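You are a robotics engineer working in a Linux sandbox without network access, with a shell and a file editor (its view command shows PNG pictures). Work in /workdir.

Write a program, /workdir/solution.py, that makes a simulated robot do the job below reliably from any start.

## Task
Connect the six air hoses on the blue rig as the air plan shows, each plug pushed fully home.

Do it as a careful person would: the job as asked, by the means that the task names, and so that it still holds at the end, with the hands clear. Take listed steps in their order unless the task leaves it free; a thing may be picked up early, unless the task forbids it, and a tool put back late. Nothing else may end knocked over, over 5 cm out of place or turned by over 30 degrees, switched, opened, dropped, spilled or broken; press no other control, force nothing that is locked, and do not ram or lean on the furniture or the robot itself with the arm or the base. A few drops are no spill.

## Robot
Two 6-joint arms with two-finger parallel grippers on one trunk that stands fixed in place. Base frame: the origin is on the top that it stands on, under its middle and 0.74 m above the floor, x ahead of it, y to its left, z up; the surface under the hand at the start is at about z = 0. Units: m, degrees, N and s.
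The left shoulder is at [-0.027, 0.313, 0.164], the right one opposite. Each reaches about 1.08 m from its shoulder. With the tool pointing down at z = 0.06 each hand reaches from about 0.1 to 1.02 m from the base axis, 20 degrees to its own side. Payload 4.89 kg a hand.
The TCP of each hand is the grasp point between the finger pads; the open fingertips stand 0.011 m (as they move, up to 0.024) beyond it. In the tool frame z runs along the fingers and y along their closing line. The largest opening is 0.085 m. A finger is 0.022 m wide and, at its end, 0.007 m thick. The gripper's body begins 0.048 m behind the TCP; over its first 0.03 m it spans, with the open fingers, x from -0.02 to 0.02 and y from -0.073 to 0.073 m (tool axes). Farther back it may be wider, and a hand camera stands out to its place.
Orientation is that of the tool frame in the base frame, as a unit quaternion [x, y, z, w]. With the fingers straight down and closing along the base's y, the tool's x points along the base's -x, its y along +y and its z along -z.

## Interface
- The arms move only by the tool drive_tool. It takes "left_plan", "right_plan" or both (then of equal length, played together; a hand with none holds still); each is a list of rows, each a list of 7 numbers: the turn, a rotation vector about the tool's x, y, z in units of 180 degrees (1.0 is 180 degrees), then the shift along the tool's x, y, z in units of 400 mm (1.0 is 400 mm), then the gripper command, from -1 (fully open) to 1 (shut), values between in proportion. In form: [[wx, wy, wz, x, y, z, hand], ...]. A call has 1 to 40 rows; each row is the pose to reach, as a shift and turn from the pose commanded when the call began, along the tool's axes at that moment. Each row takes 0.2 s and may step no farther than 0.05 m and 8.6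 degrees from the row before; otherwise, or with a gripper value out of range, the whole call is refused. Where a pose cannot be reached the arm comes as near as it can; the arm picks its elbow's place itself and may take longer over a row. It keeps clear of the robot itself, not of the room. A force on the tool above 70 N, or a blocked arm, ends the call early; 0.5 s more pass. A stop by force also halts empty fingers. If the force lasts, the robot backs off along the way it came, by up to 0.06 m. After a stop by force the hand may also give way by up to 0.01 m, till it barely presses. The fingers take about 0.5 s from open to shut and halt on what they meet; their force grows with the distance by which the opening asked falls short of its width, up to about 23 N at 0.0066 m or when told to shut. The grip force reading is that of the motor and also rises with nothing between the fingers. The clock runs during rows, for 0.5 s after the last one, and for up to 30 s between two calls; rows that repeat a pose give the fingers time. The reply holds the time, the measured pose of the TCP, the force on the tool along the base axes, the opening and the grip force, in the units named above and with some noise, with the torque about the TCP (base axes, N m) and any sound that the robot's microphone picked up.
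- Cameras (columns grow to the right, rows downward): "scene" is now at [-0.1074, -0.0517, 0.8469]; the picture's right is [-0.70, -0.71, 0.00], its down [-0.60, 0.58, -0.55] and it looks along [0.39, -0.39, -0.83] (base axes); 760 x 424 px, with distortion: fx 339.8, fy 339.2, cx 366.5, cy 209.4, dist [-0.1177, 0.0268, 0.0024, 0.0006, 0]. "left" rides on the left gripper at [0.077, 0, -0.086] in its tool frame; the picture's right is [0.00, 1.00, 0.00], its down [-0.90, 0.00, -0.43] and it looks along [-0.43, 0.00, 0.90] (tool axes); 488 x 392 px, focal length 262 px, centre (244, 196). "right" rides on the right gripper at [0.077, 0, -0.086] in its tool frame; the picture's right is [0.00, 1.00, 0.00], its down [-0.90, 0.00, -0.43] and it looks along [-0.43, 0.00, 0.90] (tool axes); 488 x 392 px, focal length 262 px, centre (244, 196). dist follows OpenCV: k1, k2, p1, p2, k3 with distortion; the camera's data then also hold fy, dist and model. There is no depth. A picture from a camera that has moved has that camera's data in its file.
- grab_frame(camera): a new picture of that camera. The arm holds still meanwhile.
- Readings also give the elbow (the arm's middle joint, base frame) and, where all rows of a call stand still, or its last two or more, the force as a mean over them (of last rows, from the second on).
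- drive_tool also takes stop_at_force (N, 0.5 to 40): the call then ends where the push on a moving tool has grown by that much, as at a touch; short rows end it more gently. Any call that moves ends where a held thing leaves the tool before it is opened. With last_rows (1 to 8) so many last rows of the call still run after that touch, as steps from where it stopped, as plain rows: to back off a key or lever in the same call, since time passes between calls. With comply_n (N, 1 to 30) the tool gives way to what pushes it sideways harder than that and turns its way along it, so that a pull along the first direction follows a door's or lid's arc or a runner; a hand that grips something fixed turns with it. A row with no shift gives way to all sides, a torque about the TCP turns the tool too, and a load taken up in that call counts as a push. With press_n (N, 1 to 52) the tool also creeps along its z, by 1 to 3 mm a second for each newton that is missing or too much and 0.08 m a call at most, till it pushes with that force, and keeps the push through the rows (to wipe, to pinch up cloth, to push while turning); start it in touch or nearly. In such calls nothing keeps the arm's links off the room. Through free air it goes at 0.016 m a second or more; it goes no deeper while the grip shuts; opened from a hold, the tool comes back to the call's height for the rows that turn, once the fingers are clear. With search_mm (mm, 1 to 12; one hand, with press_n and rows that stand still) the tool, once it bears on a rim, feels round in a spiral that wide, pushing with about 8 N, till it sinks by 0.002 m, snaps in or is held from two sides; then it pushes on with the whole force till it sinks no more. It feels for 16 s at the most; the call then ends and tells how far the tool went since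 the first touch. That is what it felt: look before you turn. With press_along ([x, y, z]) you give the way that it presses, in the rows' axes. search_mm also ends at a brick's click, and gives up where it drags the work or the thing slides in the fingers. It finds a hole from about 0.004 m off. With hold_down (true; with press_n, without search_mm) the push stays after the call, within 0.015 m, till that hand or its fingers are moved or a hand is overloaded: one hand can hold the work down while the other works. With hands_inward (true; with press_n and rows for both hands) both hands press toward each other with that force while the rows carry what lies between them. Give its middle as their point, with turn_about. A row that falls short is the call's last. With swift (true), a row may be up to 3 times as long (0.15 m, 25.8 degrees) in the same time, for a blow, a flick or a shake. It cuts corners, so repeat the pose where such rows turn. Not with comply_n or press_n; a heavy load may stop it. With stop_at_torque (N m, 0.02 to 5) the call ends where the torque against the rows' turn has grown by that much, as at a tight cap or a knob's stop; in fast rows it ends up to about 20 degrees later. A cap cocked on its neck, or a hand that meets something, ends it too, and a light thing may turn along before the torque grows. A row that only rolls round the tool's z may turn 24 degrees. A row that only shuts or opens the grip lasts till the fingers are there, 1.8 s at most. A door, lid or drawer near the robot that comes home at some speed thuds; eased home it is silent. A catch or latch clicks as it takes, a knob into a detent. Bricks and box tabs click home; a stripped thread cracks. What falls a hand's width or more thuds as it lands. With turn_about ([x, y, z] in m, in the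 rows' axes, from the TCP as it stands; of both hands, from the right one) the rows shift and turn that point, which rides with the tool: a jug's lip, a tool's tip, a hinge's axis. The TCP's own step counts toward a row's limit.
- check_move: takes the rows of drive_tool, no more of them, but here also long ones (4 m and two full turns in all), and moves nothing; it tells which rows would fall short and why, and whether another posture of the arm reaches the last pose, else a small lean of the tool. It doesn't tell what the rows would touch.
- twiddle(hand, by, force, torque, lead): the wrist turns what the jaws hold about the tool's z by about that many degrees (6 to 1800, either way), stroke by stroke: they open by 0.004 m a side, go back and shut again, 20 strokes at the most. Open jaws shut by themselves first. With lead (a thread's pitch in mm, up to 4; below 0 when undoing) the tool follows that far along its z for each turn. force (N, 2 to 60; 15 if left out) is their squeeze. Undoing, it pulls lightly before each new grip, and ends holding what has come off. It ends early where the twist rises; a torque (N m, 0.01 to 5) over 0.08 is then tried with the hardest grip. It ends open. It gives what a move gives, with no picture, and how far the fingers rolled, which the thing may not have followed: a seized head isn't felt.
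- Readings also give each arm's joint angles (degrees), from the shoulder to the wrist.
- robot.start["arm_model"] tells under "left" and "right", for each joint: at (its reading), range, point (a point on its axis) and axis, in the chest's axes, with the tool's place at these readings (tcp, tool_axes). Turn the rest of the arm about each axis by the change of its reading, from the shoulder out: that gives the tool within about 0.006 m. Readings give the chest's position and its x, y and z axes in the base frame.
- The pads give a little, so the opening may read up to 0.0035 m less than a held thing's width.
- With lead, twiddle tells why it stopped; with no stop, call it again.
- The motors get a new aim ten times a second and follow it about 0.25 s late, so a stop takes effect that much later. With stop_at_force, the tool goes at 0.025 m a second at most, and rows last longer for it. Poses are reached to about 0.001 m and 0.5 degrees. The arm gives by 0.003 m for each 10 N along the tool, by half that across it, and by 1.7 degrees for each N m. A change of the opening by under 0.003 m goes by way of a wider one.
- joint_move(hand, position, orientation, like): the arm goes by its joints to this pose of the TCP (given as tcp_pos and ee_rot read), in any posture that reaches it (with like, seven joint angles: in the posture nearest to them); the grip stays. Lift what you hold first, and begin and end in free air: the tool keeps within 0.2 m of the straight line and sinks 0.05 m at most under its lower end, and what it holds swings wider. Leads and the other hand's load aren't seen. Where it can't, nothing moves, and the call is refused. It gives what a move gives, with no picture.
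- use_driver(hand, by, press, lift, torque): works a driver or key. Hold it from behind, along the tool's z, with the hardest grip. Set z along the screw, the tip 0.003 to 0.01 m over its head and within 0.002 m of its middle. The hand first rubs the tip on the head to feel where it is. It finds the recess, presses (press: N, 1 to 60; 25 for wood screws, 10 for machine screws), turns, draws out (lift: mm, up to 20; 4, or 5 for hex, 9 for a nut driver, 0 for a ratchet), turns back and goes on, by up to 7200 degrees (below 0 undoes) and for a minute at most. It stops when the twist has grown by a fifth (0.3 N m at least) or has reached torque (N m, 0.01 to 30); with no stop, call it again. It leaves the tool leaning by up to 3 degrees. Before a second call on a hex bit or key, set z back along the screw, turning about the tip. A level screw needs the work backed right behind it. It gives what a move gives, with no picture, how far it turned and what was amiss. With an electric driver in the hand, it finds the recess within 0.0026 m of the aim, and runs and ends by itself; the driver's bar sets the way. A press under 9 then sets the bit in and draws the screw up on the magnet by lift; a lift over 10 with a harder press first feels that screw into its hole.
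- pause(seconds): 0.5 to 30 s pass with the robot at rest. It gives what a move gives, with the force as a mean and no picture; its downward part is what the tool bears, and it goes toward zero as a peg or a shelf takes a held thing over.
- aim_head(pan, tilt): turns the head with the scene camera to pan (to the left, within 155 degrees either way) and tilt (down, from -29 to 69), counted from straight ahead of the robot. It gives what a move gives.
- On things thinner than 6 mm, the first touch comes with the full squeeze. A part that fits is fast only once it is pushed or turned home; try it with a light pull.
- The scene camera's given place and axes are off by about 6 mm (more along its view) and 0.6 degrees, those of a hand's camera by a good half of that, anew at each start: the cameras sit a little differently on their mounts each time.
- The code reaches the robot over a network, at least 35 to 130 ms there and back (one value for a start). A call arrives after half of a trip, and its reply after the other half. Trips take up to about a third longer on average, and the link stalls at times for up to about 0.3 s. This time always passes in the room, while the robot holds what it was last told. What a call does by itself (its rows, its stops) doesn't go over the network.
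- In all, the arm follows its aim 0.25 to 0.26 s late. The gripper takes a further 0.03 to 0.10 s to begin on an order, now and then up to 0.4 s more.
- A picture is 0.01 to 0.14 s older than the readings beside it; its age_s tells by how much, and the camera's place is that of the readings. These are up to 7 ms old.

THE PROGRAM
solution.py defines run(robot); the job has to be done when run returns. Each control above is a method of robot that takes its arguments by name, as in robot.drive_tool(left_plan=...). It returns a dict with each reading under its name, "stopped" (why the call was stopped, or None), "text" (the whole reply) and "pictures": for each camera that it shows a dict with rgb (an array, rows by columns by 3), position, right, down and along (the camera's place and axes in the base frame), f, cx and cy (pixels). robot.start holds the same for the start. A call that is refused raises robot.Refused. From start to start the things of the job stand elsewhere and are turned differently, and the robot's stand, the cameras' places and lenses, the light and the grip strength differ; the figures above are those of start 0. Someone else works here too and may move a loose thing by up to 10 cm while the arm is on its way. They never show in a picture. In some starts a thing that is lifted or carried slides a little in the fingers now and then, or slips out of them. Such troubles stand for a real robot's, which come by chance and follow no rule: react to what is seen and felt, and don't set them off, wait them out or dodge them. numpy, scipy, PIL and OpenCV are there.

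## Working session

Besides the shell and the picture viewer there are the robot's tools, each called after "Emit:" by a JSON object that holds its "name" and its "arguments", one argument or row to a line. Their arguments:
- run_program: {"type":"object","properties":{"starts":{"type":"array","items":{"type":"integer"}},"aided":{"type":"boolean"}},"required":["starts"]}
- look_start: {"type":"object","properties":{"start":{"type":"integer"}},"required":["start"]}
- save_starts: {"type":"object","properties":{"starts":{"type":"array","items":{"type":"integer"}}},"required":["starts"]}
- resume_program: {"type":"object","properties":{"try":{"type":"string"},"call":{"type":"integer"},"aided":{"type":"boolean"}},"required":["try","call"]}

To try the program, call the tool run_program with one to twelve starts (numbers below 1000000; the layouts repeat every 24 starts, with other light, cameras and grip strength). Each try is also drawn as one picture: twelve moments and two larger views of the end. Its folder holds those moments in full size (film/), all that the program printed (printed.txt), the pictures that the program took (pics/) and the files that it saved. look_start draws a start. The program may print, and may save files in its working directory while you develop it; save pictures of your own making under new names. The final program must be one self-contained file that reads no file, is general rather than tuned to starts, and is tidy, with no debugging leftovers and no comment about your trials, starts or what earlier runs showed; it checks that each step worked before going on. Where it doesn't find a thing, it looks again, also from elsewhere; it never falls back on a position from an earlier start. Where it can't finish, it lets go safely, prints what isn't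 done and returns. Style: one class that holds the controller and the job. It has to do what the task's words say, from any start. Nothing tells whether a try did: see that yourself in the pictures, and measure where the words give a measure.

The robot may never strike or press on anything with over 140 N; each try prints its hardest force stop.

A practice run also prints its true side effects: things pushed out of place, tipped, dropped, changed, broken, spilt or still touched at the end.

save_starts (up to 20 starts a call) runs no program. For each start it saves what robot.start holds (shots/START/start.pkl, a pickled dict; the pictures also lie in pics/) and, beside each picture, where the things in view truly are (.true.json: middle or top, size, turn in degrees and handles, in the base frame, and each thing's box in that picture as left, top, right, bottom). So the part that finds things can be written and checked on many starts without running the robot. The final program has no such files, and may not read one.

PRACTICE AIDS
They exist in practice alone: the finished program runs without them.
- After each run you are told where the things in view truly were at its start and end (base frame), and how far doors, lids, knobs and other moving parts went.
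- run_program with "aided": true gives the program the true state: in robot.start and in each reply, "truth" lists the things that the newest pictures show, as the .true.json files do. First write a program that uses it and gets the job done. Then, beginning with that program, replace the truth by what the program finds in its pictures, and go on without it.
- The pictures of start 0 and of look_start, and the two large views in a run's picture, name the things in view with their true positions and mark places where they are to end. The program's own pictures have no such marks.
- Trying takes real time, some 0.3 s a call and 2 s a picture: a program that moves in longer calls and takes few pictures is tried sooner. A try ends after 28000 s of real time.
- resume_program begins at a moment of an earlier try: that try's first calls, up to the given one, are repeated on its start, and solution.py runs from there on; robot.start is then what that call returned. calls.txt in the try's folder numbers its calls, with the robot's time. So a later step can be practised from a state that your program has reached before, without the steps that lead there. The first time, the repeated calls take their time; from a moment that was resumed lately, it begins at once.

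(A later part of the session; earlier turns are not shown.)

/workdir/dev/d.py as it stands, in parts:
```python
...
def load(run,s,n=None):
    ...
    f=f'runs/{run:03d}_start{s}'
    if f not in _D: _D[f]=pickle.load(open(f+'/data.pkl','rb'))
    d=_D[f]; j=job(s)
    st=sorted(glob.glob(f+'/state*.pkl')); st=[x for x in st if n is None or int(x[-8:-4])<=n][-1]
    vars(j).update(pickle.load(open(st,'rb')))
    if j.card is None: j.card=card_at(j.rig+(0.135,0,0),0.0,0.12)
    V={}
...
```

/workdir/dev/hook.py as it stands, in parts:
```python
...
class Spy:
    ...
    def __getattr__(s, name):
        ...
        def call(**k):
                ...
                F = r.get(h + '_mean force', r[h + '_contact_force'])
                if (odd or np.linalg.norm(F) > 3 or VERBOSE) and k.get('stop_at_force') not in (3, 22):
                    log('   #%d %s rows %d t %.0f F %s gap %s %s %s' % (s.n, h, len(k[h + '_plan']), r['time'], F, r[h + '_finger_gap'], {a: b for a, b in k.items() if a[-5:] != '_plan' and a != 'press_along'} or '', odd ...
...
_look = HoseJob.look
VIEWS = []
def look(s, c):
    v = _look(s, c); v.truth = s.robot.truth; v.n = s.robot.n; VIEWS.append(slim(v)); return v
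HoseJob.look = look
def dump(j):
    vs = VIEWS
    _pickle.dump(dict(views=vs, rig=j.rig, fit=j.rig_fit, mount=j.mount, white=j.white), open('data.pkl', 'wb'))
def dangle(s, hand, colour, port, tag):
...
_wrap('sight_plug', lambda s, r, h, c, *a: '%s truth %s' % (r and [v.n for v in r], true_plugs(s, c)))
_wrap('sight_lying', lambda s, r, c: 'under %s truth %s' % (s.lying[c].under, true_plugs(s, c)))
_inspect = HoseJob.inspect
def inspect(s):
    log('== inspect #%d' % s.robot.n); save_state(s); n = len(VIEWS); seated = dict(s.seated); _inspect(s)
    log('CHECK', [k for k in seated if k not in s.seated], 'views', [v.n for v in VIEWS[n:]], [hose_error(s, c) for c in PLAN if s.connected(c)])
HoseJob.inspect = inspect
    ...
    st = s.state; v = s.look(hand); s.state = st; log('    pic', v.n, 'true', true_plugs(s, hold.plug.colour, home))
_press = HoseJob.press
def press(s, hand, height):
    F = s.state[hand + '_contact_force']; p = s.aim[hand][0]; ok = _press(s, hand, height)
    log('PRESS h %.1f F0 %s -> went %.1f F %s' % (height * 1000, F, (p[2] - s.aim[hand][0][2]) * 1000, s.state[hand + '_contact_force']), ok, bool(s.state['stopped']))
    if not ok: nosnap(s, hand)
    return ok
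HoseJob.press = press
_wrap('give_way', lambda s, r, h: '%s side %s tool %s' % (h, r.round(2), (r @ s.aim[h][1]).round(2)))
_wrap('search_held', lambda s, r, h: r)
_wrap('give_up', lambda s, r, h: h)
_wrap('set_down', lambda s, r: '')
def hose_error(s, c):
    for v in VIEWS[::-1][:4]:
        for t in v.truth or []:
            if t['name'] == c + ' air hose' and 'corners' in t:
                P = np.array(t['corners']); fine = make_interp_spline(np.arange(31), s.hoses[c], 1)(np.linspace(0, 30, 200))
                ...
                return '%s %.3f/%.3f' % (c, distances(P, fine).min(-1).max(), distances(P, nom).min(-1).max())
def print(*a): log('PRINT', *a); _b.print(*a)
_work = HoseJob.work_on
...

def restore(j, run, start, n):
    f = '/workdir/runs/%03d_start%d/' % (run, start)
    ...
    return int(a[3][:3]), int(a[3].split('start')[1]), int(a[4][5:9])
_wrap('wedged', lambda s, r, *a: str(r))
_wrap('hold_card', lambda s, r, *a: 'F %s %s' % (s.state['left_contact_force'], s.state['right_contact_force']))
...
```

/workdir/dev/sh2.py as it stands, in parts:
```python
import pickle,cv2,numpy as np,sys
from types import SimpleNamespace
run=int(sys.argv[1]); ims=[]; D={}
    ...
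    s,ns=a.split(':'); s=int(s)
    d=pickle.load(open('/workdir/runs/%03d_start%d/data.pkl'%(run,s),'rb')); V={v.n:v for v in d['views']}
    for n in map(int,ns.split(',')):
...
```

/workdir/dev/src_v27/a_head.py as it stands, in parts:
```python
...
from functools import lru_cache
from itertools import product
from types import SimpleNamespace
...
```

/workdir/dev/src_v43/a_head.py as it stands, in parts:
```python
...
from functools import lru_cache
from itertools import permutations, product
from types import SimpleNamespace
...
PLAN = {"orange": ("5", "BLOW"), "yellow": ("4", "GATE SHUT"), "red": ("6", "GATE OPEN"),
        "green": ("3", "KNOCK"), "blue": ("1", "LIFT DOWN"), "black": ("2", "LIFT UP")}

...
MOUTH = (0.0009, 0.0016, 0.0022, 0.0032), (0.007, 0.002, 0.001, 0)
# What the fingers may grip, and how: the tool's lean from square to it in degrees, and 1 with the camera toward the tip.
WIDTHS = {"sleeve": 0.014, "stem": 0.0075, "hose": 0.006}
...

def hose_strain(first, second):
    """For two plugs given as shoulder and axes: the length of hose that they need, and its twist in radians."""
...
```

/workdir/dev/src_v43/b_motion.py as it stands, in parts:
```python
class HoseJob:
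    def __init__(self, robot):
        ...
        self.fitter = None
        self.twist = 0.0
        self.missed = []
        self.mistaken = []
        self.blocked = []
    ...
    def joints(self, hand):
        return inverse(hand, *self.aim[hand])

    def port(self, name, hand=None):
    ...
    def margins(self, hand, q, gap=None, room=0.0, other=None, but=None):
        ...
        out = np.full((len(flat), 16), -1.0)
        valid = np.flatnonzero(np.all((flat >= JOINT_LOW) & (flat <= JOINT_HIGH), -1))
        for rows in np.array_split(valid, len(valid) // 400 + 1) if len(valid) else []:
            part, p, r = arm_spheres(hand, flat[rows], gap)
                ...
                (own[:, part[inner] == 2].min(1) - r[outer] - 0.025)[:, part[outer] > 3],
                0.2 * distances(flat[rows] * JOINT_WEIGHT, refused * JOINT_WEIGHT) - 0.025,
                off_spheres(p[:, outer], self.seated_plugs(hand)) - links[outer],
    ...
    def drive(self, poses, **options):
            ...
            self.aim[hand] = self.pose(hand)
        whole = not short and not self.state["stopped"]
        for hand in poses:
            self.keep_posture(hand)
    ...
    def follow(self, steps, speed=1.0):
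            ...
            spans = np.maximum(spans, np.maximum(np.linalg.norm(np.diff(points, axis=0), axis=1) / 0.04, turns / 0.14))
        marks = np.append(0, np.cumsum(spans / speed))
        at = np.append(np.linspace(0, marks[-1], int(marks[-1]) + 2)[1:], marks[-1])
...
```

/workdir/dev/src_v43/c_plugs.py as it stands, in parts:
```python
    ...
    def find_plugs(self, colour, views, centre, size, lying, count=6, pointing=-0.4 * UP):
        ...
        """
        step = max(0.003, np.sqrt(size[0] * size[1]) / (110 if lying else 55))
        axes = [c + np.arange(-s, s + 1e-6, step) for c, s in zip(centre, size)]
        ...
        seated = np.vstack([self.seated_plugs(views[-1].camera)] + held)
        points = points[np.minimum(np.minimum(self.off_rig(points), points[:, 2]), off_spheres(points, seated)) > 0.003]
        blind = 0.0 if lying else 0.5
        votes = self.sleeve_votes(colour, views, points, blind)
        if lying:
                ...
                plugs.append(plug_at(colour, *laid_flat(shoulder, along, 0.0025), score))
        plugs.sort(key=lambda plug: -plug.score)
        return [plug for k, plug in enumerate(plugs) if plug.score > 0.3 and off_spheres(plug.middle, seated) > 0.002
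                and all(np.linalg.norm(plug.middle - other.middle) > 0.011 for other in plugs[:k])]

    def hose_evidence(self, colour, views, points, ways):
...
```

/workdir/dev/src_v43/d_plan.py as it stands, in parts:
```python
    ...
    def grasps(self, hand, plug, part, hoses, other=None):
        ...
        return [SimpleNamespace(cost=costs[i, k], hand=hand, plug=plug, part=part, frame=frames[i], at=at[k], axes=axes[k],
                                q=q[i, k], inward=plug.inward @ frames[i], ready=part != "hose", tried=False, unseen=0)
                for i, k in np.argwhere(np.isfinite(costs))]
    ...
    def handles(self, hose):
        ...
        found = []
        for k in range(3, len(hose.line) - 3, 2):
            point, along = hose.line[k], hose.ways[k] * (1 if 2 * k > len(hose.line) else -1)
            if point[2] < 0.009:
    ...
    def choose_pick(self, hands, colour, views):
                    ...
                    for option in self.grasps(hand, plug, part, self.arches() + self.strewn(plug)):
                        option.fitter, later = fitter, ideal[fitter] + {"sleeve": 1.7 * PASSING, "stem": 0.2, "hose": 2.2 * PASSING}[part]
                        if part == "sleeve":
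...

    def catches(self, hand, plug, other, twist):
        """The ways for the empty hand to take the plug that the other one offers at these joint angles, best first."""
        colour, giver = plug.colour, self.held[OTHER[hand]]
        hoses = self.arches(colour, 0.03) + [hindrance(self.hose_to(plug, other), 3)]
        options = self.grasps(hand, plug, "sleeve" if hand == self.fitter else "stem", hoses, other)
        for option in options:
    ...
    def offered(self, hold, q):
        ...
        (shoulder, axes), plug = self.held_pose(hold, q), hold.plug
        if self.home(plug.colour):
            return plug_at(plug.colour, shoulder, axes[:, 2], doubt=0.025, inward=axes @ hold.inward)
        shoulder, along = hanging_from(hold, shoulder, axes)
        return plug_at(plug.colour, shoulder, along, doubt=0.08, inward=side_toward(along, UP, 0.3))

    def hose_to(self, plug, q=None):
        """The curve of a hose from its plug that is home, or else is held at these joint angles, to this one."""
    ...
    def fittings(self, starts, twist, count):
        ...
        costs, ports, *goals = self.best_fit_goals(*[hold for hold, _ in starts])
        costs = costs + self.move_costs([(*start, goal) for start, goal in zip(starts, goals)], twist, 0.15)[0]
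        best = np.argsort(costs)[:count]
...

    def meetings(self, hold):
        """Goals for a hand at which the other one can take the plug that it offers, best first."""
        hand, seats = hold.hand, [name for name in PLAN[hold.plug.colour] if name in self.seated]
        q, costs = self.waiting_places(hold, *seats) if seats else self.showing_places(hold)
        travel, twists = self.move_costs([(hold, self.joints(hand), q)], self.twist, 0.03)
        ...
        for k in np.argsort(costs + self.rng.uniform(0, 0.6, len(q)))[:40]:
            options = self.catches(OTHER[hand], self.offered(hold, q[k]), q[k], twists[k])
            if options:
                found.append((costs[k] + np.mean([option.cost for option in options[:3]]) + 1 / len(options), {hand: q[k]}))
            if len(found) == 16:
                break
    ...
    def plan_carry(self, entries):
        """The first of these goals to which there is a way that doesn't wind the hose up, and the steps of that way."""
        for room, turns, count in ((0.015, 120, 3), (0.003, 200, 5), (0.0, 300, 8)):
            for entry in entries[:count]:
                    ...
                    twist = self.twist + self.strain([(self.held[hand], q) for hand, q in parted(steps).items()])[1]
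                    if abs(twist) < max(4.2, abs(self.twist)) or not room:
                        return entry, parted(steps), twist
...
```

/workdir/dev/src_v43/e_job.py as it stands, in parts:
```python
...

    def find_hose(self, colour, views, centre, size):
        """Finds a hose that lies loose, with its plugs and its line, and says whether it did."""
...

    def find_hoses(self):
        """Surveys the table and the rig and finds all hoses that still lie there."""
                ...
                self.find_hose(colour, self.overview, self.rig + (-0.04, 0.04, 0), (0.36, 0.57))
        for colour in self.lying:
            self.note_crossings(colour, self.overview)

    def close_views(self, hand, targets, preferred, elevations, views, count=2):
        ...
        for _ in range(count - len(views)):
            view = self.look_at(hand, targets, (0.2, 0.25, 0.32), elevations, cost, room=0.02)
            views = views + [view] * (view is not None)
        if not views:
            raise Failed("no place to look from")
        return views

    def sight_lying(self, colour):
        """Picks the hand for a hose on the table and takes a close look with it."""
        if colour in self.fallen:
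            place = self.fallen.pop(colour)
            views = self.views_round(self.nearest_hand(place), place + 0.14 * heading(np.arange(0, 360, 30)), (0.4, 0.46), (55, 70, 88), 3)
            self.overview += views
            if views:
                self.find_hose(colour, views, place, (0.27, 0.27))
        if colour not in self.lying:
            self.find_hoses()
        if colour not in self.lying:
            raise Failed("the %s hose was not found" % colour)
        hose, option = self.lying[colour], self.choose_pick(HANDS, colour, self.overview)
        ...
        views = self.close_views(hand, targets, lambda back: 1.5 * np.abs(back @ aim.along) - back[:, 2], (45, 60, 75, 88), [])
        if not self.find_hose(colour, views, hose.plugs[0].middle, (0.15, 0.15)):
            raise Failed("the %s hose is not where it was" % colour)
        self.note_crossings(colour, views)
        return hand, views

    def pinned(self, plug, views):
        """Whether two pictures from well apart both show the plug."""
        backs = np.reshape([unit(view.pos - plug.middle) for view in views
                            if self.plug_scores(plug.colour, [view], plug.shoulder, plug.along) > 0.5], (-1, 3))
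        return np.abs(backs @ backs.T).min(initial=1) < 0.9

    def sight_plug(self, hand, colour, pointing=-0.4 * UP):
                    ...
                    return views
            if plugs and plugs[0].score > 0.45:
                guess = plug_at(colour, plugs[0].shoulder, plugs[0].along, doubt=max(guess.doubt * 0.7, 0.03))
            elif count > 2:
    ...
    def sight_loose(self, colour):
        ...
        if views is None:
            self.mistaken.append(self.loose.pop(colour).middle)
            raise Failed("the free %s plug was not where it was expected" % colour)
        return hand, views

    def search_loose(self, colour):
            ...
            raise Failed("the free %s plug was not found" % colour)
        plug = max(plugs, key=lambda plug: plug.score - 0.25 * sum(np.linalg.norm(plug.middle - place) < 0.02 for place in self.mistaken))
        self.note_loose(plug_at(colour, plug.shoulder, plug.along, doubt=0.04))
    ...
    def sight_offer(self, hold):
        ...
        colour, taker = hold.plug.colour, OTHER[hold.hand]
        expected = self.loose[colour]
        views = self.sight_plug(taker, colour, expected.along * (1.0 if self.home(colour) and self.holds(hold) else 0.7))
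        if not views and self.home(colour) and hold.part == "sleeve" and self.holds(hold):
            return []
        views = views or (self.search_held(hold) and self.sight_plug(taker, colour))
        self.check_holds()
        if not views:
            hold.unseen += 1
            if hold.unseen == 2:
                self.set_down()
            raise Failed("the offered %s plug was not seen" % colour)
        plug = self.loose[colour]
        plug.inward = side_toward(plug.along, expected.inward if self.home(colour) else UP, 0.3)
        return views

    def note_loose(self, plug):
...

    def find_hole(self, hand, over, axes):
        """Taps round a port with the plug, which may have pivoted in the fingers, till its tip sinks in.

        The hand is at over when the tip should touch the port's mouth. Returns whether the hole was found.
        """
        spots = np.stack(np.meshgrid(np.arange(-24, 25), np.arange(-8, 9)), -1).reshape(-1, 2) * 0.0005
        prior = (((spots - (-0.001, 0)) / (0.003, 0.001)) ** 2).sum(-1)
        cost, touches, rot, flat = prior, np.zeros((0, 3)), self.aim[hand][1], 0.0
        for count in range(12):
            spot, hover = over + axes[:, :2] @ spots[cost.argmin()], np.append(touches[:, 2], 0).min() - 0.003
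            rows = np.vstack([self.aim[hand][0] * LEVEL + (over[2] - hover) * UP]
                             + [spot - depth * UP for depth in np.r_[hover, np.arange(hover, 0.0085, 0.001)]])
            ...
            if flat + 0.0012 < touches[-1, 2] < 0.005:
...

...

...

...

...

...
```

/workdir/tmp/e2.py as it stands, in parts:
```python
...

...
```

```bash
cd /workdir && cat > tmp/e1.py <<'E'
exec(open('dev/ed.py').read())
sub(A,"from itertools import permutations, product","from itertools import product")
sub(A,'"green": ("3", "KNOCK"), "blue": ("1", "LIFT DOWN"), "black": ("2", "LIFT UP")}','"green": ("3", "KNOCK"), "black": ("2", "LIFT UP"), "blue": ("1", "LIFT DOWN")}')
sub(A,'''def hose_strain(first''','''def thinned(line):
    """A traced hose with as many points as a curve has."""
    return line[np.linspace(0, len(line) - 1, 31).round().astype(int)]


def hose_strain(first''')
# soft joint limits
sub(B,'''        return inverse(hand, *self.aim[hand])
''','''        q = inverse(hand, *self.aim[hand])
        return q if np.isfinite(q).all() else np.radians(np.delete(self.state[hand + "_joint angles"], 2))
''')
sub(B,'''        valid = np.flatnonzero(np.all((flat >= JOINT_LOW) & (flat <= JOINT_HIGH), -1))
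''','''        limits = np.minimum(flat - JOINT_LOW, JOINT_HIGH - flat).min(-1, keepdims=True)
        valid = np.flatnonzero(limits > -0.25)
''')
sub(B,'''0.2 * distances(flat[rows] * JOINT_WEIGHT, refused * JOINT_WEIGHT) - 0.025,''','''np.minimum(0.2 * distances(flat[rows] * JOINT_WEIGHT, refused * JOINT_WEIGHT) - 0.025, limits[rows]),''')
# slower after a hard stop
sub(B,'''        self.twist = 0.0
''','''        self.twist = 0.0
        self.pace = 1.0
''')
sub(B,'''        whole = not short and not self.state["stopped"]
''','''        if self.state["stopped"] and not options:
            self.pace = 0.4
        whole = not short and not self.state["stopped"]
''')
sub(B,"np.cumsum(spans / speed)","np.cumsum(spans / min(speed, self.pace))")
# grid cap
sub(C,"step = max(0.003, np.sqrt(size[0] * size[1]) / (110 if lying else 55))","step = max(0.003, np.sqrt(size[0] * size[1]) / 110, np.cbrt(np.prod(size)) / 37)")
# catches
sub(D,'''    def catches(self, hand, plug, other, twist):
        """The ways for the empty hand to take the plug that the other one offers at these joint angles, best first."""
        colour, giver = plug.colour, self.held[OTHER[hand]]
        hoses = self.arches(colour, 0.03) + [hindrance(self.hose_to(plug, other), 3)]
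''','''    def catches(self, hand, plug, hose, other, twist):
        """The ways for the empty hand to take the plug that the other one offers at these joint angles, best first.

        A plug that hangs gives way when its hose is touched, so the hand keeps well off that.
        """
        colour, giver = plug.colour, self.held[OTHER[hand]]
        berth = np.interp(np.linalg.norm(hose - plug.shoulder, axis=1), (0.06, 0.11), (0.007, 0.007 if self.home(colour) else 0.026))
        hoses = self.arches(colour, 0.03) + [hindrance(hose, 3, berth)]
''')
sub(D,'''            options = self.catches(OTHER[hand], self.offered(hold, q[k]), q[k], twists[k])
            if options:
                found.append((costs[k] + np.mean([option.cost for option in options[:3]]) + 1 / len(options), {hand: q[k]}))
''','''            plug = self.offered(hold, q[k])
            options = self.catches(taker, plug, self.hose_to(plug, q[k]), q[k], twists[k])
            if options:
                apart = arms_apart(taker, np.linspace(self.joints(taker), options[0].q, 12), GRASP_GAP, q[k], GRASP_GAP)
                total = np.mean([option.cost for option in options[:3]]) + 1 / len(options) + ramp(apart, 0, -0.08).sum() / 5
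                found.append((costs[k] + total, {hand: q[k]}))
''')
sub(D,'''        hand, seats = hold.hand, [name for name in PLAN[hold.plug.colour] if name in self.seated]
''','''        hand, taker, seats = hold.hand, OTHER[hold.hand], [name for name in PLAN[hold.plug.colour] if name in self.seated]
''')
sub(D,'"stem": 0.2, "hose"','"stem": 0.6, "hose"')
sub(D,"for start, goal in zip(starts, goals)], twist, 0.15)[0]","for start, goal in zip(starts, goals)], twist, 0.15 * len(starts))[0]")
sub(D,"for room, turns, count in ((0.015, 120, 3), (0.003, 200, 5), (0.0, 300, 8)):","for room, turns, count, most in ((0.015, 120, 3, 2.0), (0.003, 200, 5, 3.3), (0.0, 300, 8, np.inf)):")
sub(D,"if abs(twist) < max(4.2, abs(self.twist)) or not room:","if abs(twist) < max(most, 4.2 * (len(hands) == 1), abs(self.twist)):")
# the plug beyond a grip on the hose
sub(D,'''        if self.home(plug.colour):
            return plug_at(plug.colour, shoulder, axes[:, 2], doubt=0.025, inward=axes @ hold.inward)
''','''        if self.home(plug.colour):
            beyond = HOSE_LENGTH - plug.tail
            along = unit(axes[:, 2] - 8 * beyond * UP)
            return plug_at(plug.colour, shoulder + beyond * unit(along + axes[:, 2]), along, doubt=0.025 + 0.4 * beyond,
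                           inward=axes @ hold.inward)
''')
sub(D,"        for k in range(3, len(hose.line) - 3, 2):\n","        for k in range(3, len(hose.line) // 3 if self.home(hose.plugs[0].colour) else len(hose.line) - 3, 2):\n")
sub(D,'''    def meetings(self, hold):''','''    def resting_places(self, hold):
        """Goals for a hand from which it can lower what it holds onto the bare table, best first."""
        seats = self.home(hold.plug.colour)
        if seats:
            bearing, out, swing, pitch, roll = self.rng.uniform((0, 0.1, -50, 50, 0), (360, 0.24, 50, 100, 360), (4000, 5)).T
            shoulders, frames = seats[0][0] * LEVEL + out[:, None] * heading(bearing) + 0.07 * UP, plug_frame(bearing + swing, pitch, roll)
            keep = np.minimum(self.off_rig(shoulders * LEVEL), self.off_card(shoulders * LEVEL)) > 0.04
            q, costs = self.poises(hold, shoulders[keep], frames[keep])
        else:
            q, costs = self.showing_places(hold)
        costs = costs + self.move_costs([(hold, self.joints(hold.hand), q)], self.twist, 0.05)[0]
        return [(costs[k], {hold.hand: q[k]}) for k in np.argsort(costs)[:8]]

    def meetings(self, hold):''')

# ---- e_job
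s=open(E).read()
a=s.index("    def find_hose(self"); b=s.index("    def find_hoses(self")
s=s[:a]+'''    def doubted(self, plug):
        """How much less a find counts for having been wrong before."""
        return 0.25 * sum(colour == plug.colour and np.linalg.norm(plug.middle - place) < 0.02 for colour, place in self.mistaken)

    def find_hose(self, colour, views, centre, size, least=0.4):
        """Finds a hose that lies loose, with its plugs and its line, and says whether it did."""
        plugs = self.find_plugs(colour, views, centre * LEVEL + SLEEVE[2] * UP, (*size, 0), True)
        if not plugs or plugs[0].score < 0.6:
            above = centre * LEVEL + 0.075 * UP
            ring = above + 0.1 * heading(np.arange(0, 360, 45))
            near = sorted(views, key=lambda view: -visible(view, ring).sum() / np.linalg.norm(view.pos - above))[:4]
            plugs += self.find_plugs(colour, near, above, (*np.minimum(size, 0.2), 0.068), False)
            plugs.sort(key=lambda plug: self.doubted(plug) + 0.1 * (plug.middle[2] > 0.012) - plug.score)
        if not plugs or plugs[0].score < least:
            self.lying.pop(colour, None)
            return False
        plugs = plugs[:1] + [plug for plug in plugs[1:] if 0.011 < np.linalg.norm(plug.middle - plugs[0].middle) < 0.25][:1]
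        self.note_lying(plugs, plugs[1] if plugs[1:] and plugs[1].score > 0.5 else None, views)
        return True

    def note_lying(self, plugs, twin, views):
        """Traces a hose from the first of its free plugs and records how it lies."""
        colour, line = plugs[0].colour, self.trace(plugs[0], twin, views)
        for plug in plugs:
            plug.inward = side_toward(plug.along, line.mean(0) - plug.shoulder, 0.015)
        ways = unit(np.gradient(line, axis=0))
        seen = self.hose_evidence(colour, views, line, ways)
        sure = np.minimum(maximum_filter1d(seen, 3, origin=1), maximum_filter1d(seen, 3, origin=-1)) > 0.45
        sure &= distances(line, np.array([plug.shoulder + CONE[0] * plug.along for plug in plugs])).min(-1) > 0.009
        outline = [point + way * shift for point, way in zip(line[sure], ways[sure]) for shift in (-0.003, 0, 0.003)]
        outline = np.array(outline + [plug.shoulder + t * plug.along for plug in plugs if plug.score > 0.5 or plug is plugs[0]
                                      for t in np.r_[-0.021:-0.002:0.003, 0.004:0.03:0.003]])
        self.lying[colour] = SimpleNamespace(plugs=plugs, line=line, ways=ways, seen=minimum_filter1d(seen, 3), outline=outline)

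'''+s[b:]
open(E,'w').write(s)
sub(E,'''        for colour in self.lying:
            self.note_crossings(colour, self.overview)
''','')
sub(E,'''        self.note_crossings(colour, views)
''','')
sub(E,'''            view = self.look_at(hand, targets, (0.2, 0.25, 0.32), elevations, cost, room=0.02)
            views = views + [view] * (view is not None)
''','''            view = self.look_at(hand, targets, (0.2, 0.25, 0.32), elevations, cost, room=0.02)
            if view is None:
                break
            views = views + [view]
''')
sub(E,'''        if colour in self.fallen:
            place = self.fallen.pop(colour)
            views = self.views_round(self.nearest_hand(place), place + 0.14 * heading(np.arange(0, 360, 30)), (0.4, 0.46), (55, 70, 88), 3)
            self.overview += views
            if views:
                self.find_hose(colour, views, place, (0.27, 0.27))
        if colour not in self.lying:
            self.find_hoses()
        if colour not in self.lying:
            raise Failed''','''        if colour in self.fallen:
            self.search_round(colour, self.fallen.pop(colour), 0.4)
        if colour not in self.lying:
            self.find_hoses()
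        if colour not in self.lying and not self.search_round(colour, self.rig, 0.3):
            raise Failed''')
sub(E,'''    def sight_lying(self, colour):''','''    def search_round(self, colour, place, least):
        """Looks for a hose from all sides of a place, and says whether it was found."""
        ring = place + 0.14 * heading(np.arange(0, 360, 30)) + 0.04 * UP
        views = self.views_round(self.nearest_hand(place), ring, (0.36, 0.44), (45, 60, 85), 4)
        self.overview = self.overview[-16:] + views
        return bool(views) and self.find_hose(colour, views, place, (0.27, 0.27), least)

    def sight_lying(self, colour):''')
sub(E,'''        if not self.find_hose(colour, views, hose.plugs[0].middle, (0.15, 0.15)):
            raise Failed("the %s hose is not where it was" % colour)
''','''        while not self.find_hose(colour, views, hose.plugs[0].middle, (0.15, 0.15), 0.45):
            if len(views) > 2 or hose.plugs[0].middle[2] < 0.012:
                self.mistaken.append((colour, hose.plugs[0].middle))
                raise Failed("the %s hose is not where it was" % colour)
            views = views + self.close_views(hand, targets[:2], lambda back: -back[:, 2], (30, 45, 60, 88), [])
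''')
sub(E,'''        backs = np.reshape([unit(view.pos - plug.middle) for view in views
                            if self.plug_scores(plug.colour, [view], plug.shoulder, plug.along) > 0.5], (-1, 3))
        return np.abs(backs @ backs.T).min(initial=1) < 0.9
''','''        scores = np.array([self.plug_scores(plug.colour, [view], plug.shoulder, plug.along) for view in views])
        backs = unit([view.pos - plug.middle for view in views])[scores > (0.35 if (scores > 0.35).sum() > 2 else 0.5)]
        return np.abs(backs @ backs.T).min(initial=1) < 0.9
''')
sub(E,'''"""Whether two pictures from well apart both show the plug."""''','''"""Whether pictures from well apart show the plug: two of them clearly, or three less so."""''')
sub(E,"            if plugs and plugs[0].score > 0.45:\n","            if plugs and plugs[0].score > 0.4:\n")
sub(E,'''            self.mistaken.append(self.loose.pop(colour).middle)
            raise Failed("the free %s plug was not where it was expected" % colour)
''','''            self.mistaken.append((colour, self.loose.pop(colour).middle))
            raise Failed("the free %s plug was not where it was expected" % colour)
        self.note_lying([self.loose[colour]], plug_at(colour, self.home(colour)[0][0], -UP), views)
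        self.hoses[colour] = thinned(self.lying[colour].line)
''')
sub(E,"plug.score - 0.25 * sum(np.linalg.norm(plug.middle - place) < 0.02 for place in self.mistaken))","plug.score - self.doubted(plug))")
sub(E,'''        expected = self.loose[colour]
        views = self.sight_plug(taker, colour, expected.along * (1.0 if self.home(colour) and self.holds(hold) else 0.7))
        if not views and self.home(colour) and hold.part == "sleeve" and self.holds(hold):
            return []
        views = views or (self.search_held(hold) and self.sight_plug(taker, colour))
        self.check_holds()
        if not views:
            hold.unseen += 1
            if hold.unseen == 2:
                self.set_down()
            raise Failed("the offered %s plug was not seen" % colour)
        plug = self.loose[colour]
        plug.inward = side_toward(plug.along, expected.inward if self.home(colour) else UP, 0.3)
        return views
''','''        expected, firm = self.loose[colour], self.home(colour) and self.holds(hold) and hold.part != "hose"
        views = self.sight_plug(taker, colour, expected.along * (1.0 if firm and not hold.turned else 0.6))
        if not views and firm and hold.part == "sleeve" and not hold.turned:
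            hold.turned = True
            return []
        views = views or (self.search_held(hold) and self.sight_plug(taker, colour))
        self.check_holds()
        if not views:
            hold.unseen += 1
            if hold.unseen == 3:
                self.set_down()
            raise Failed("the offered %s plug was not seen" % colour)
        plug = self.loose[colour]
        plug.inward = side_toward(plug.along, expected.inward if self.home(colour) else UP, 0.3)
        if not self.home(colour) and hold.plug.tail == HOSE_LENGTH:
            shoulder, axes = self.held_pose(hold, self.joints(hold.hand))
            self.hoses[colour] = thinned(self.trace(plug, plug_at(colour, shoulder, axes[:, 2]), views))
        return views
''')
sub(D,"ready=part != \"hose\", tried=False, unseen=0)","ready=part != \"hose\", tried=False, turned=False,\n                                unseen=0)")
sub(E,"options = self.catches(taker, self.loose[colour], self.joints(hold.hand), self.twist)","options = self.catches(taker, self.loose[colour], self.hoses[colour], self.joints(hold.hand), self.twist)")
sub(E,"self.hoses[colour] = line[np.linspace(0, len(line) - 1, 31).round().astype(int)]","self.hoses[colour] = thinned(line)")

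s=open(E).read()
a=s.index("    def find_hole(self"); b=s.index("    # ------------------------------------------------------------------ a hose that is caught")
s=s[:a]+'''    def find_hole(self, hand, over, axes):
        """Taps round a port with the plug, which may have pivoted in the fingers, till its tip sinks in.

        The hand is at over when the tip should touch the port's mouth. Returns whether the hole was found.
        """
        spots = np.stack(np.meshgrid(np.arange(-34, 35), np.arange(-8, 9)), -1).reshape(-1, 2) * 0.0005
        raised = PIVOT - np.sqrt(PIVOT ** 2 - spots[:, 0] ** 2)
        prior = 3 * np.log1p(((spots[:, 0] + 0.001) / 0.004) ** 2) + (spots[:, 1] / 0.001) ** 2
        cost, touches, rot, flat = prior, np.zeros((0, 3)), self.aim[hand][1], 0.0
        for count in range(16):
            k, hover = cost.argmin(), np.append(touches[:, 2], 0).min() - 0.003
            spot, sunk = over + axes[:, :2] @ spots[k], 0.005 + raised[k]
            rows = np.vstack([self.aim[hand][0] * LEVEL + (over[2] - hover) * UP]
                             + [spot - depth * UP for depth in np.r_[hover, np.arange(hover, sunk + 0.0035, 0.001)]])
            self.drive({hand: (rows, np.tile(rot, (len(rows), 1, 1)))}, stop_at_force=3 + 0.15 * count)
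            touches = np.vstack([touches, (self.aim[hand][0] - over) @ axes])
            if flat + 0.0012 < touches[-1, 2] < sunk:
                self.line(hand, self.aim[hand][0] * LEVEL + rows[-1, 2] * UP, rot, step=0.001, stop_at_force=6)
            self.check_holds()
            if over[2] - self.aim[hand][0][2] > sunk:
                return True
            if touches[-1, 2] < -0.012:
                break
            misfit = touches[:, 2] - np.interp(distances(spots, touches[:, :2]), *MOUTH)
            level = np.median(misfit, -1, keepdims=True)
            cost = prior + ((level[:, 0] - raised) / 0.0013) ** 2 + 4 * np.log1p(((misfit - level) / 0.0008) ** 2).sum(-1)
            flat = level[cost.argmin(), 0]
        return False

    def press(self, hold, level):
        """Presses a plug that has entered its port till it goes no further, and says whether it has snapped in.

        The hand is at this level when the plug is home. Something may be under the fingertips,
        so they take the sleeve higher up for each further push.
        """
        hand, snapped = hold.hand, self.snapped()
        for count, rise in enumerate((0.008, 0.006, 0)):
            self.line(hand, self.aim[hand][0] * LEVEL + (level - 0.011) * UP, step=0.002, stop_at_force=22)
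            snapped, height = snapped or self.snapped(), self.aim[hand][0][2] - level
            if not rise or (count and height < 0.0012 if snapped else not -0.003 < height < 0.019):
                break
            level, hold.at = level + rise, hold.at - rise * UP
            self.line(hand, gap=0.02, hold=1)
            self.line(hand, self.aim[hand][0] * LEVEL + (level + max(height, 0)) * UP, step=0.004)
            self.line(hand, gap=0.0, hold=1)
        return snapped

    def push_home(self, hold, port):
        """Feels the held plug into its port and presses it home. Says whether that worked."""
        hand, home = hold.hand, self.port(port, hold.hand)
        axes = frame(-UP, self.aim[hand][1] @ hold.axes[0])
        seated, rot = home + axes @ hold.at, axes @ hold.axes
        arrived = self.line(hand, seated + (STEM[1] + 0.006) * UP, rot, step=0.01, hold=2, stop_at_force=8)
        self.check_holds()
        found = arrived and self.find_hole(hand, seated + STEM[1] * UP, axes)
        if found:
            # The hole sets a pivoted plug straight again.
            aside = axes @ ((self.aim[hand][0] - seated) @ axes * (0.15, 0.7, 0))
            self.line(hand, seated + aside + 0.016 * UP, step=0.002, hold=0, stop_at_force=15)
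            if self.press(hold, seated[2]):
                return True
        if arrived and (not found or self.aim[hand][0][2] < seated[2]):
            hold.ready, hold.turned = False, True
        else:
            self.blocked.append((port, axes[:, 0]))
        self.line(hand, self.aim[hand][0] * LEVEL + (seated[2] + DESCENT[0]) * UP, step=0.005, stop_at_force=14)
        self.check_holds()
        return False

    def set_down(self):
        """Takes what the hands hold over the bare table if they can, lowers it and lets it go."""
        while self.held:
            hold = list(self.held.values())[-1]
            with suppress(Failed, self.robot.Refused):
                if len(self.held) == 2:
                    self.release(hold)
                else:
                    self.carry(self.resting_places(hold))
            if self.held.pop(hold.hand, None):
                for _ in range(2):
                    if not self.shift(hold.hand, -0.35 * UP, stop_at_force=4):
                        break
                self.held[hold.hand] = hold
                self.give_up(hold.hand)

'''+s[b:]
open(E,'w').write(s)
sub(E,'''            self.blocked.append((port, self.aim[hand][1] @ hold.axes[0]))
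''','')
sub(A,"import re\n","import re\nfrom contextlib import suppress\n")
sub(A,"# What the fingers may grip,","# How far the tip is from the point about which a plug pivots in the fingers.\nPIVOT = 0.042\n# What the fingers may grip,")
sub(E,'''        _, centres, radius = arm_spheres(hand, q, 0.001)
        margins[..., 5] = np.minimum(self.off_card(centres, 0.012) - radius, centres[..., 2] - radius + 0.003).min(-1)
''','''        part, centres, radius = arm_spheres(hand, q, 0.001)
        margins[..., 5] = (np.minimum(self.off_card(centres, 0.012), centres[..., 2] + 0.003) - radius)[..., part > 2].min(-1)
''')
E
python tmp/e1.py && python - <<'E'
exec(open('/workdir/dev/ed.py').read())
H='/workdir/dev/hook.py'
sub(H,"v = _look(s, c); v.truth = s.robot.truth; v.n = s.robot.n; VIEWS.append(slim(v)); return v","v = _look(s, c); v.truth = s.robot.truth; v.n = s.robot.n; VIEWS.append(SimpleNamespace(n=v.n)); _pickle.dump(slim(v), _VF); _VF.flush(); return v")
sub(H,"VIEWS = []\n","VIEWS = []\n_VF = open('views.pkl', 'wb')\n")
sub(H,"    vs = VIEWS\n    _pickle.dump(dict(views=vs, rig","    _pickle.dump(dict(rig")
sub(H,", [hose_error(s, c) for c in PLAN if s.connected(c)])",", true_heights(s))")
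s=open(H).read(); a=s.index("def hose_error"); b=s.index("def print(*a)")
s=s[:a]+'''def true_heights(s):
    out = {}
    for name, c in s.seated.items():
        for t in s.robot.truth or []:
            e = np.array(t['centre']) - s.port(name) if t['name'] == c + ' hose plug' else np.ones(3)
            if np.hypot(*e[:2]) < 0.005 and e[2] > 0.0016: out[name] = round(e[2] * 1000 - 1, 1)
    return out
'''+s[b:]
a=s.index("_press = HoseJob.press"); b=s.index("_wrap('give_way'")
s=s[:a]+'''_press = HoseJob.press
def press(s, hold, level):
    hand = hold.hand; T = []; d = s.drive; z0 = s.aim[hand][0][2]; at0 = hold.at[2]
    def spy(*a, **k):
        r = d(*a, **k)
        if k.get('stop_at_force') == 22: T.append('h %.1f F %.0f%s%s g%.1f' % (1000 * (s.aim[hand][0][2] - level - at0 + hold.at[2]), s.state[hand + '_contact_force'][2], ' stop' * bool(s.state['stopped']), ' SNAP' * s.snapped(), 1000 * s.state[hand + '_finger_gap']))
        return r
    s.drive = spy
    try: ok = _press(s, hold, level)
    finally: del s.drive
    log('PRESS from %.1f' % (1000 * (z0 - level)), ' | '.join(T), ok)
    if not ok: nosnap(s, hand)
    return ok
HoseJob.press = press
'''+s[b:]
a=s.index("def restore("); b=s.index("_wrap('wedged'"); s=s[:a]+s[b:]
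s=s.replace("'under %s truth %s' % (s.lying[c].under, true_plugs(s, c))","'truth %s' % true_plugs(s, c)").replace("not in (3, 22)","not in (3, 22) and not 3 < k.get('stop_at_force', 0) < 5.9")
s+="_wrap('search_round', lambda s, r, *a: str(r))\n"
open(H,'w').write(s)
Dd='/workdir/dev/d.py'
sub(Dd,"    if f not in _D: _D[f]=pickle.load(open(f+'/data.pkl','rb'))\n","    if f not in _D: _D[f]=dict(views=allviews(f))\n")
sub(Dd,"_D={}\n","""_D={}
def allviews(f):
    if not os.path.exists(f+'/views.pkl'): return pickle.load(open(f+'/data.pkl','rb'))['views']
    out=[]; h=open(f+'/views.pkl','rb')
    while True:
        try: out.append(pickle.load(h))
        except Exception: return out
""")
sub(Dd,"    if j.card is None:","    for h in j.held.values(): h.turned=getattr(h,'turned',False)\n    j.mistaken=[m for m in j.mistaken if len(m)==2]\n    if j.card is None:")
sub('/workdir/dev/sh2.py',"d=pickle.load(open('/workdir/runs/%03d_start%d/data.pkl'%(run,s),'rb')); V={v.n:v for v in d['views']}","V={v.n:v for v in allviews('/workdir/runs/%03d_start%d'%(run,s))}")
sub('/workdir/dev/sh2.py',"import pickle,cv2,numpy as np,sys\n","exec(open('/workdir/dev/d.py').read())\n")
E
sh b.sh; cat > tmp/z9.py <<'E'
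exec(open('dev/d.py').read())
import re
for s,col in ((15,'black'),(20,'green')):
    L=open(f'runs/043_start{s}/log.txt').read().split('\n')
    ns=[int(re.search(r'#(\d+)',l).group(1)) for l in L if l.startswith('== '+col)][-6:]
    for n in ns[::2]:
        j,V=load(43,s,n); t=time.time()
        ok=j.find_hose(col,j.overview,j.rig+(-0.04,0.04,0),(0.36,0.57),0.3)
        T=[t_['centre'] for v in j.overview for t_ in truth(v,col+' hose plug')][-2:]
        print(s,n,len(j.overview),ok,ok and [(p.shoulder.round(3).tolist(),round(p.score,2)) for p in j.lying[col].plugs],T,'%.0fs'%(time.time()-t),flush=True)
    _D.clear()
for s in (0,3,8,12,11):
    j=job(s); vars(j).update(pickle.load(open(sorted(glob.glob(f'runs/043_start{s}/state*.pkl'))[0],'rb')))
    def stop(*a): raise Failed('planned')
    j.use=stop
    for side in (1,-1):
        try: j.hold_card(side)
        except Failed as e: print(s,side,e)
E
timeout 500 python tmp/z9.py
```

```text
15 717 9 False False [[0.424, -0.294, 0.09], [0.421, -0.361, 0.101]] 3s
15 753 9 False False [[0.424, -0.294, 0.09], [0.421, -0.361, 0.101]] 3s
15 789 9 False False [[0.424, -0.294, 0.09], [0.421, -0.361, 0.101]] 4s
20 831 12 False False [[0.196, 0.005, 0.016], [0.185, 0.013, 0.052]] 3s
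20 882 12 True [([0.185, 0.015, 0.049], 0.47)] [[0.196, 0.005, 0.016], [0.185, 0.013, 0.052]] 5s
20 928 11 True [([0.207, 0.011, -0.008], 0.33), ([0.186, 0.014, 0.049], 0.34)] [[0.196, 0.005, 0.016], [0.185, 0.013, 0.052]] 5s
0 1 planned
0 -1 planned
3 1 planned
3 -1 planned
8 1 planned
8 -1 no way to hold the card
12 1 planned
12 -1 planned
11 1 planned
11 -1 planned
```

```bash
cd /workdir && grep -h "wedged" runs/043_start8/log.txt | head -5 | cut -c1-100; cat > tmp/z10.py <<'E'
exec(open('dev/d.py').read())
exec(open('dev/x6.py').read().split('class Done')[0])
for s in (8,12,0,3):
    j=job(s); vars(j).update(pickle.load(open(sorted(glob.glob(f'runs/043_start{s}/state*.pkl'))[0],'rb')))
    print(s,j.rig,j.card.place,j.card.axes[:,0])
    for side in (1,-1): print(side,[[float(x) for x in r] for r in foot_grips(j,side)[1][:3]])
E
python tmp/z10.py
```

```text
  wedged #39 (np.float64(0.0), 'yellow') (1 s)
  wedged #39 (np.float64(0.8233905784238663), 'blue') (1 s)
  wedged #43 (np.float64(0.5867976810168988), 'blue') (0 s)
  wedged #47 (np.float64(0.5989216475132473), 'blue') (0 s)
  wedged #51 (np.float64(0.5222320015647117), 'blue') (0 s)
8 [ 0.3045 -0.0101  0.    ] [ 0.4575 -0.0661  0.    ] [0.9991 0.0419 0.    ]
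1 [[-0.025, 0.04, 90.0, 15.0, 0.0, 6.0], [-0.025, 0.04, 90.0, 15.0, 180.0, 6.0], [-0.025, 0.04, 135.0, 15.0, 45.0, 6.0]]
-1 [[-0.025, 0.04, 90.0, 15.0, 180.0, 6.0], [-0.025, 0.04, 90.0, 15.0, 0.0, 6.0], [-0.025, 0.04, 135.0, 15.0, 315.0, 6.0]]
12 [ 0.2046 -0.0094  0.    ] [0.3476 0.0566 0.    ] [1.    0.007 0.   ]
1 [[-0.025, 0.04, 90.0, 15.0, 0.0, 6.0], [-0.025, 0.04, 90.0, 15.0, 180.0, 6.0], [-0.025, 0.04, 135.0, 15.0, 45.0, 6.0]]
-1 [[-0.025, 0.04, 90.0, 15.0, 0.0, 6.0], [-0.025, 0.04, 90.0, 15.0, 180.0, 6.0], [-0.025, 0.04, 135.0, 15.0, 315.0, 6.0]]
0 [ 0.3544 -0.5611  0.    ] [ 0.4984 -0.6511 -0.    ] [ 0.9945 -0.1045  0.    ]
1 [[-0.022, 0.04, 135.0, 30.0, 135.0, 6.0], [-0.022, 0.04, 135.0, 30.0, 315.0, 6.0], [-0.02, 0.04, 90.0, 45.0, 90.0, 6.0]]
-1 [[-0.025, 0.04, 90.0, 15.0, 0.0, 6.0], [-0.025, 0.04, 90.0, 15.0, 180.0, 6.0], [-0.025, 0.04, 135.0, 15.0, 135.0, 6.0]]
3 [ 0.3537 -0.3597  0.    ] [ 0.4937 -0.3417  0.    ] [0.9999 0.014  0.    ]
1 [[-0.025, 0.04, 90.0, 15.0, 180.0, 6.0], [-0.025, 0.04, 90.0, 15.0, 0.0, 6.0], [-0.025, 0.04, 135.0, 15.0, 45.0, 6.0]]
-1 [[-0.025, 0.04, 90.0, 15.0, 180.0, 6.0], [-0.025, 0.04, 90.0, 15.0, 0.0, 6.0], [-0.025, 0.04, 135.0, 15.0, 135.0, 6.0]]
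```

```bash
cd /workdir && python - <<'E'
exec(open('/workdir/dev/ed.py').read())
sub(C,'''        plugs.sort(key=lambda plug: -plug.score)
        return [plug for k, plug in enumerate(plugs) if plug.score > 0.3 and off_spheres(plug.middle, seated) > 0.002
                and all(np.linalg.norm(plug.middle - other.middle) > 0.011 for other in plugs[:k])]
''','''        plugs = sorted((plug for plug in plugs if plug.score > 0.3 and room(plug.middle) > 0.002), key=lambda plug: -plug.score)
        return [plug for k, plug in enumerate(plugs) if all(np.linalg.norm(plug.middle - other.middle) > 0.011 for other in plugs[:k])]
''')
sub(C,'''        points = points[np.minimum(np.minimum(self.off_rig(points), points[:, 2]), off_spheres(points, seated)) > 0.003]
        blind = 0.0 if lying else 0.5
''','''
        def room(places):
            return np.min([self.off_rig(places), places[..., 2], off_spheres(places, seated)], 0)

        points, blind = points[room(points) > 0.003], 0.0 if lying else 0.5
''')
E
cat > dev/x7.py <<'E'
VERBOSE = False
def run(robot):
    import traceback
    robot = Spy(robot); j = HoseJob(robot)
    try:
        j.prepare(); save_state(j)
        log('lying', {c: [round(p.score, 2) for p in h.plugs] for c, h in j.lying.items()}, j.card.place)
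        j.find_card(j.overview); log('card after', j.card.place, j.card.axes[:, 0])
    except BaseException: log(traceback.format_exc()[-600:])
    finally: dump(j)
    log('done %.0f s' % (_time.time() - robot.t0), j.seated)
E
sh b.sh x7
```

```text
(no output)
```

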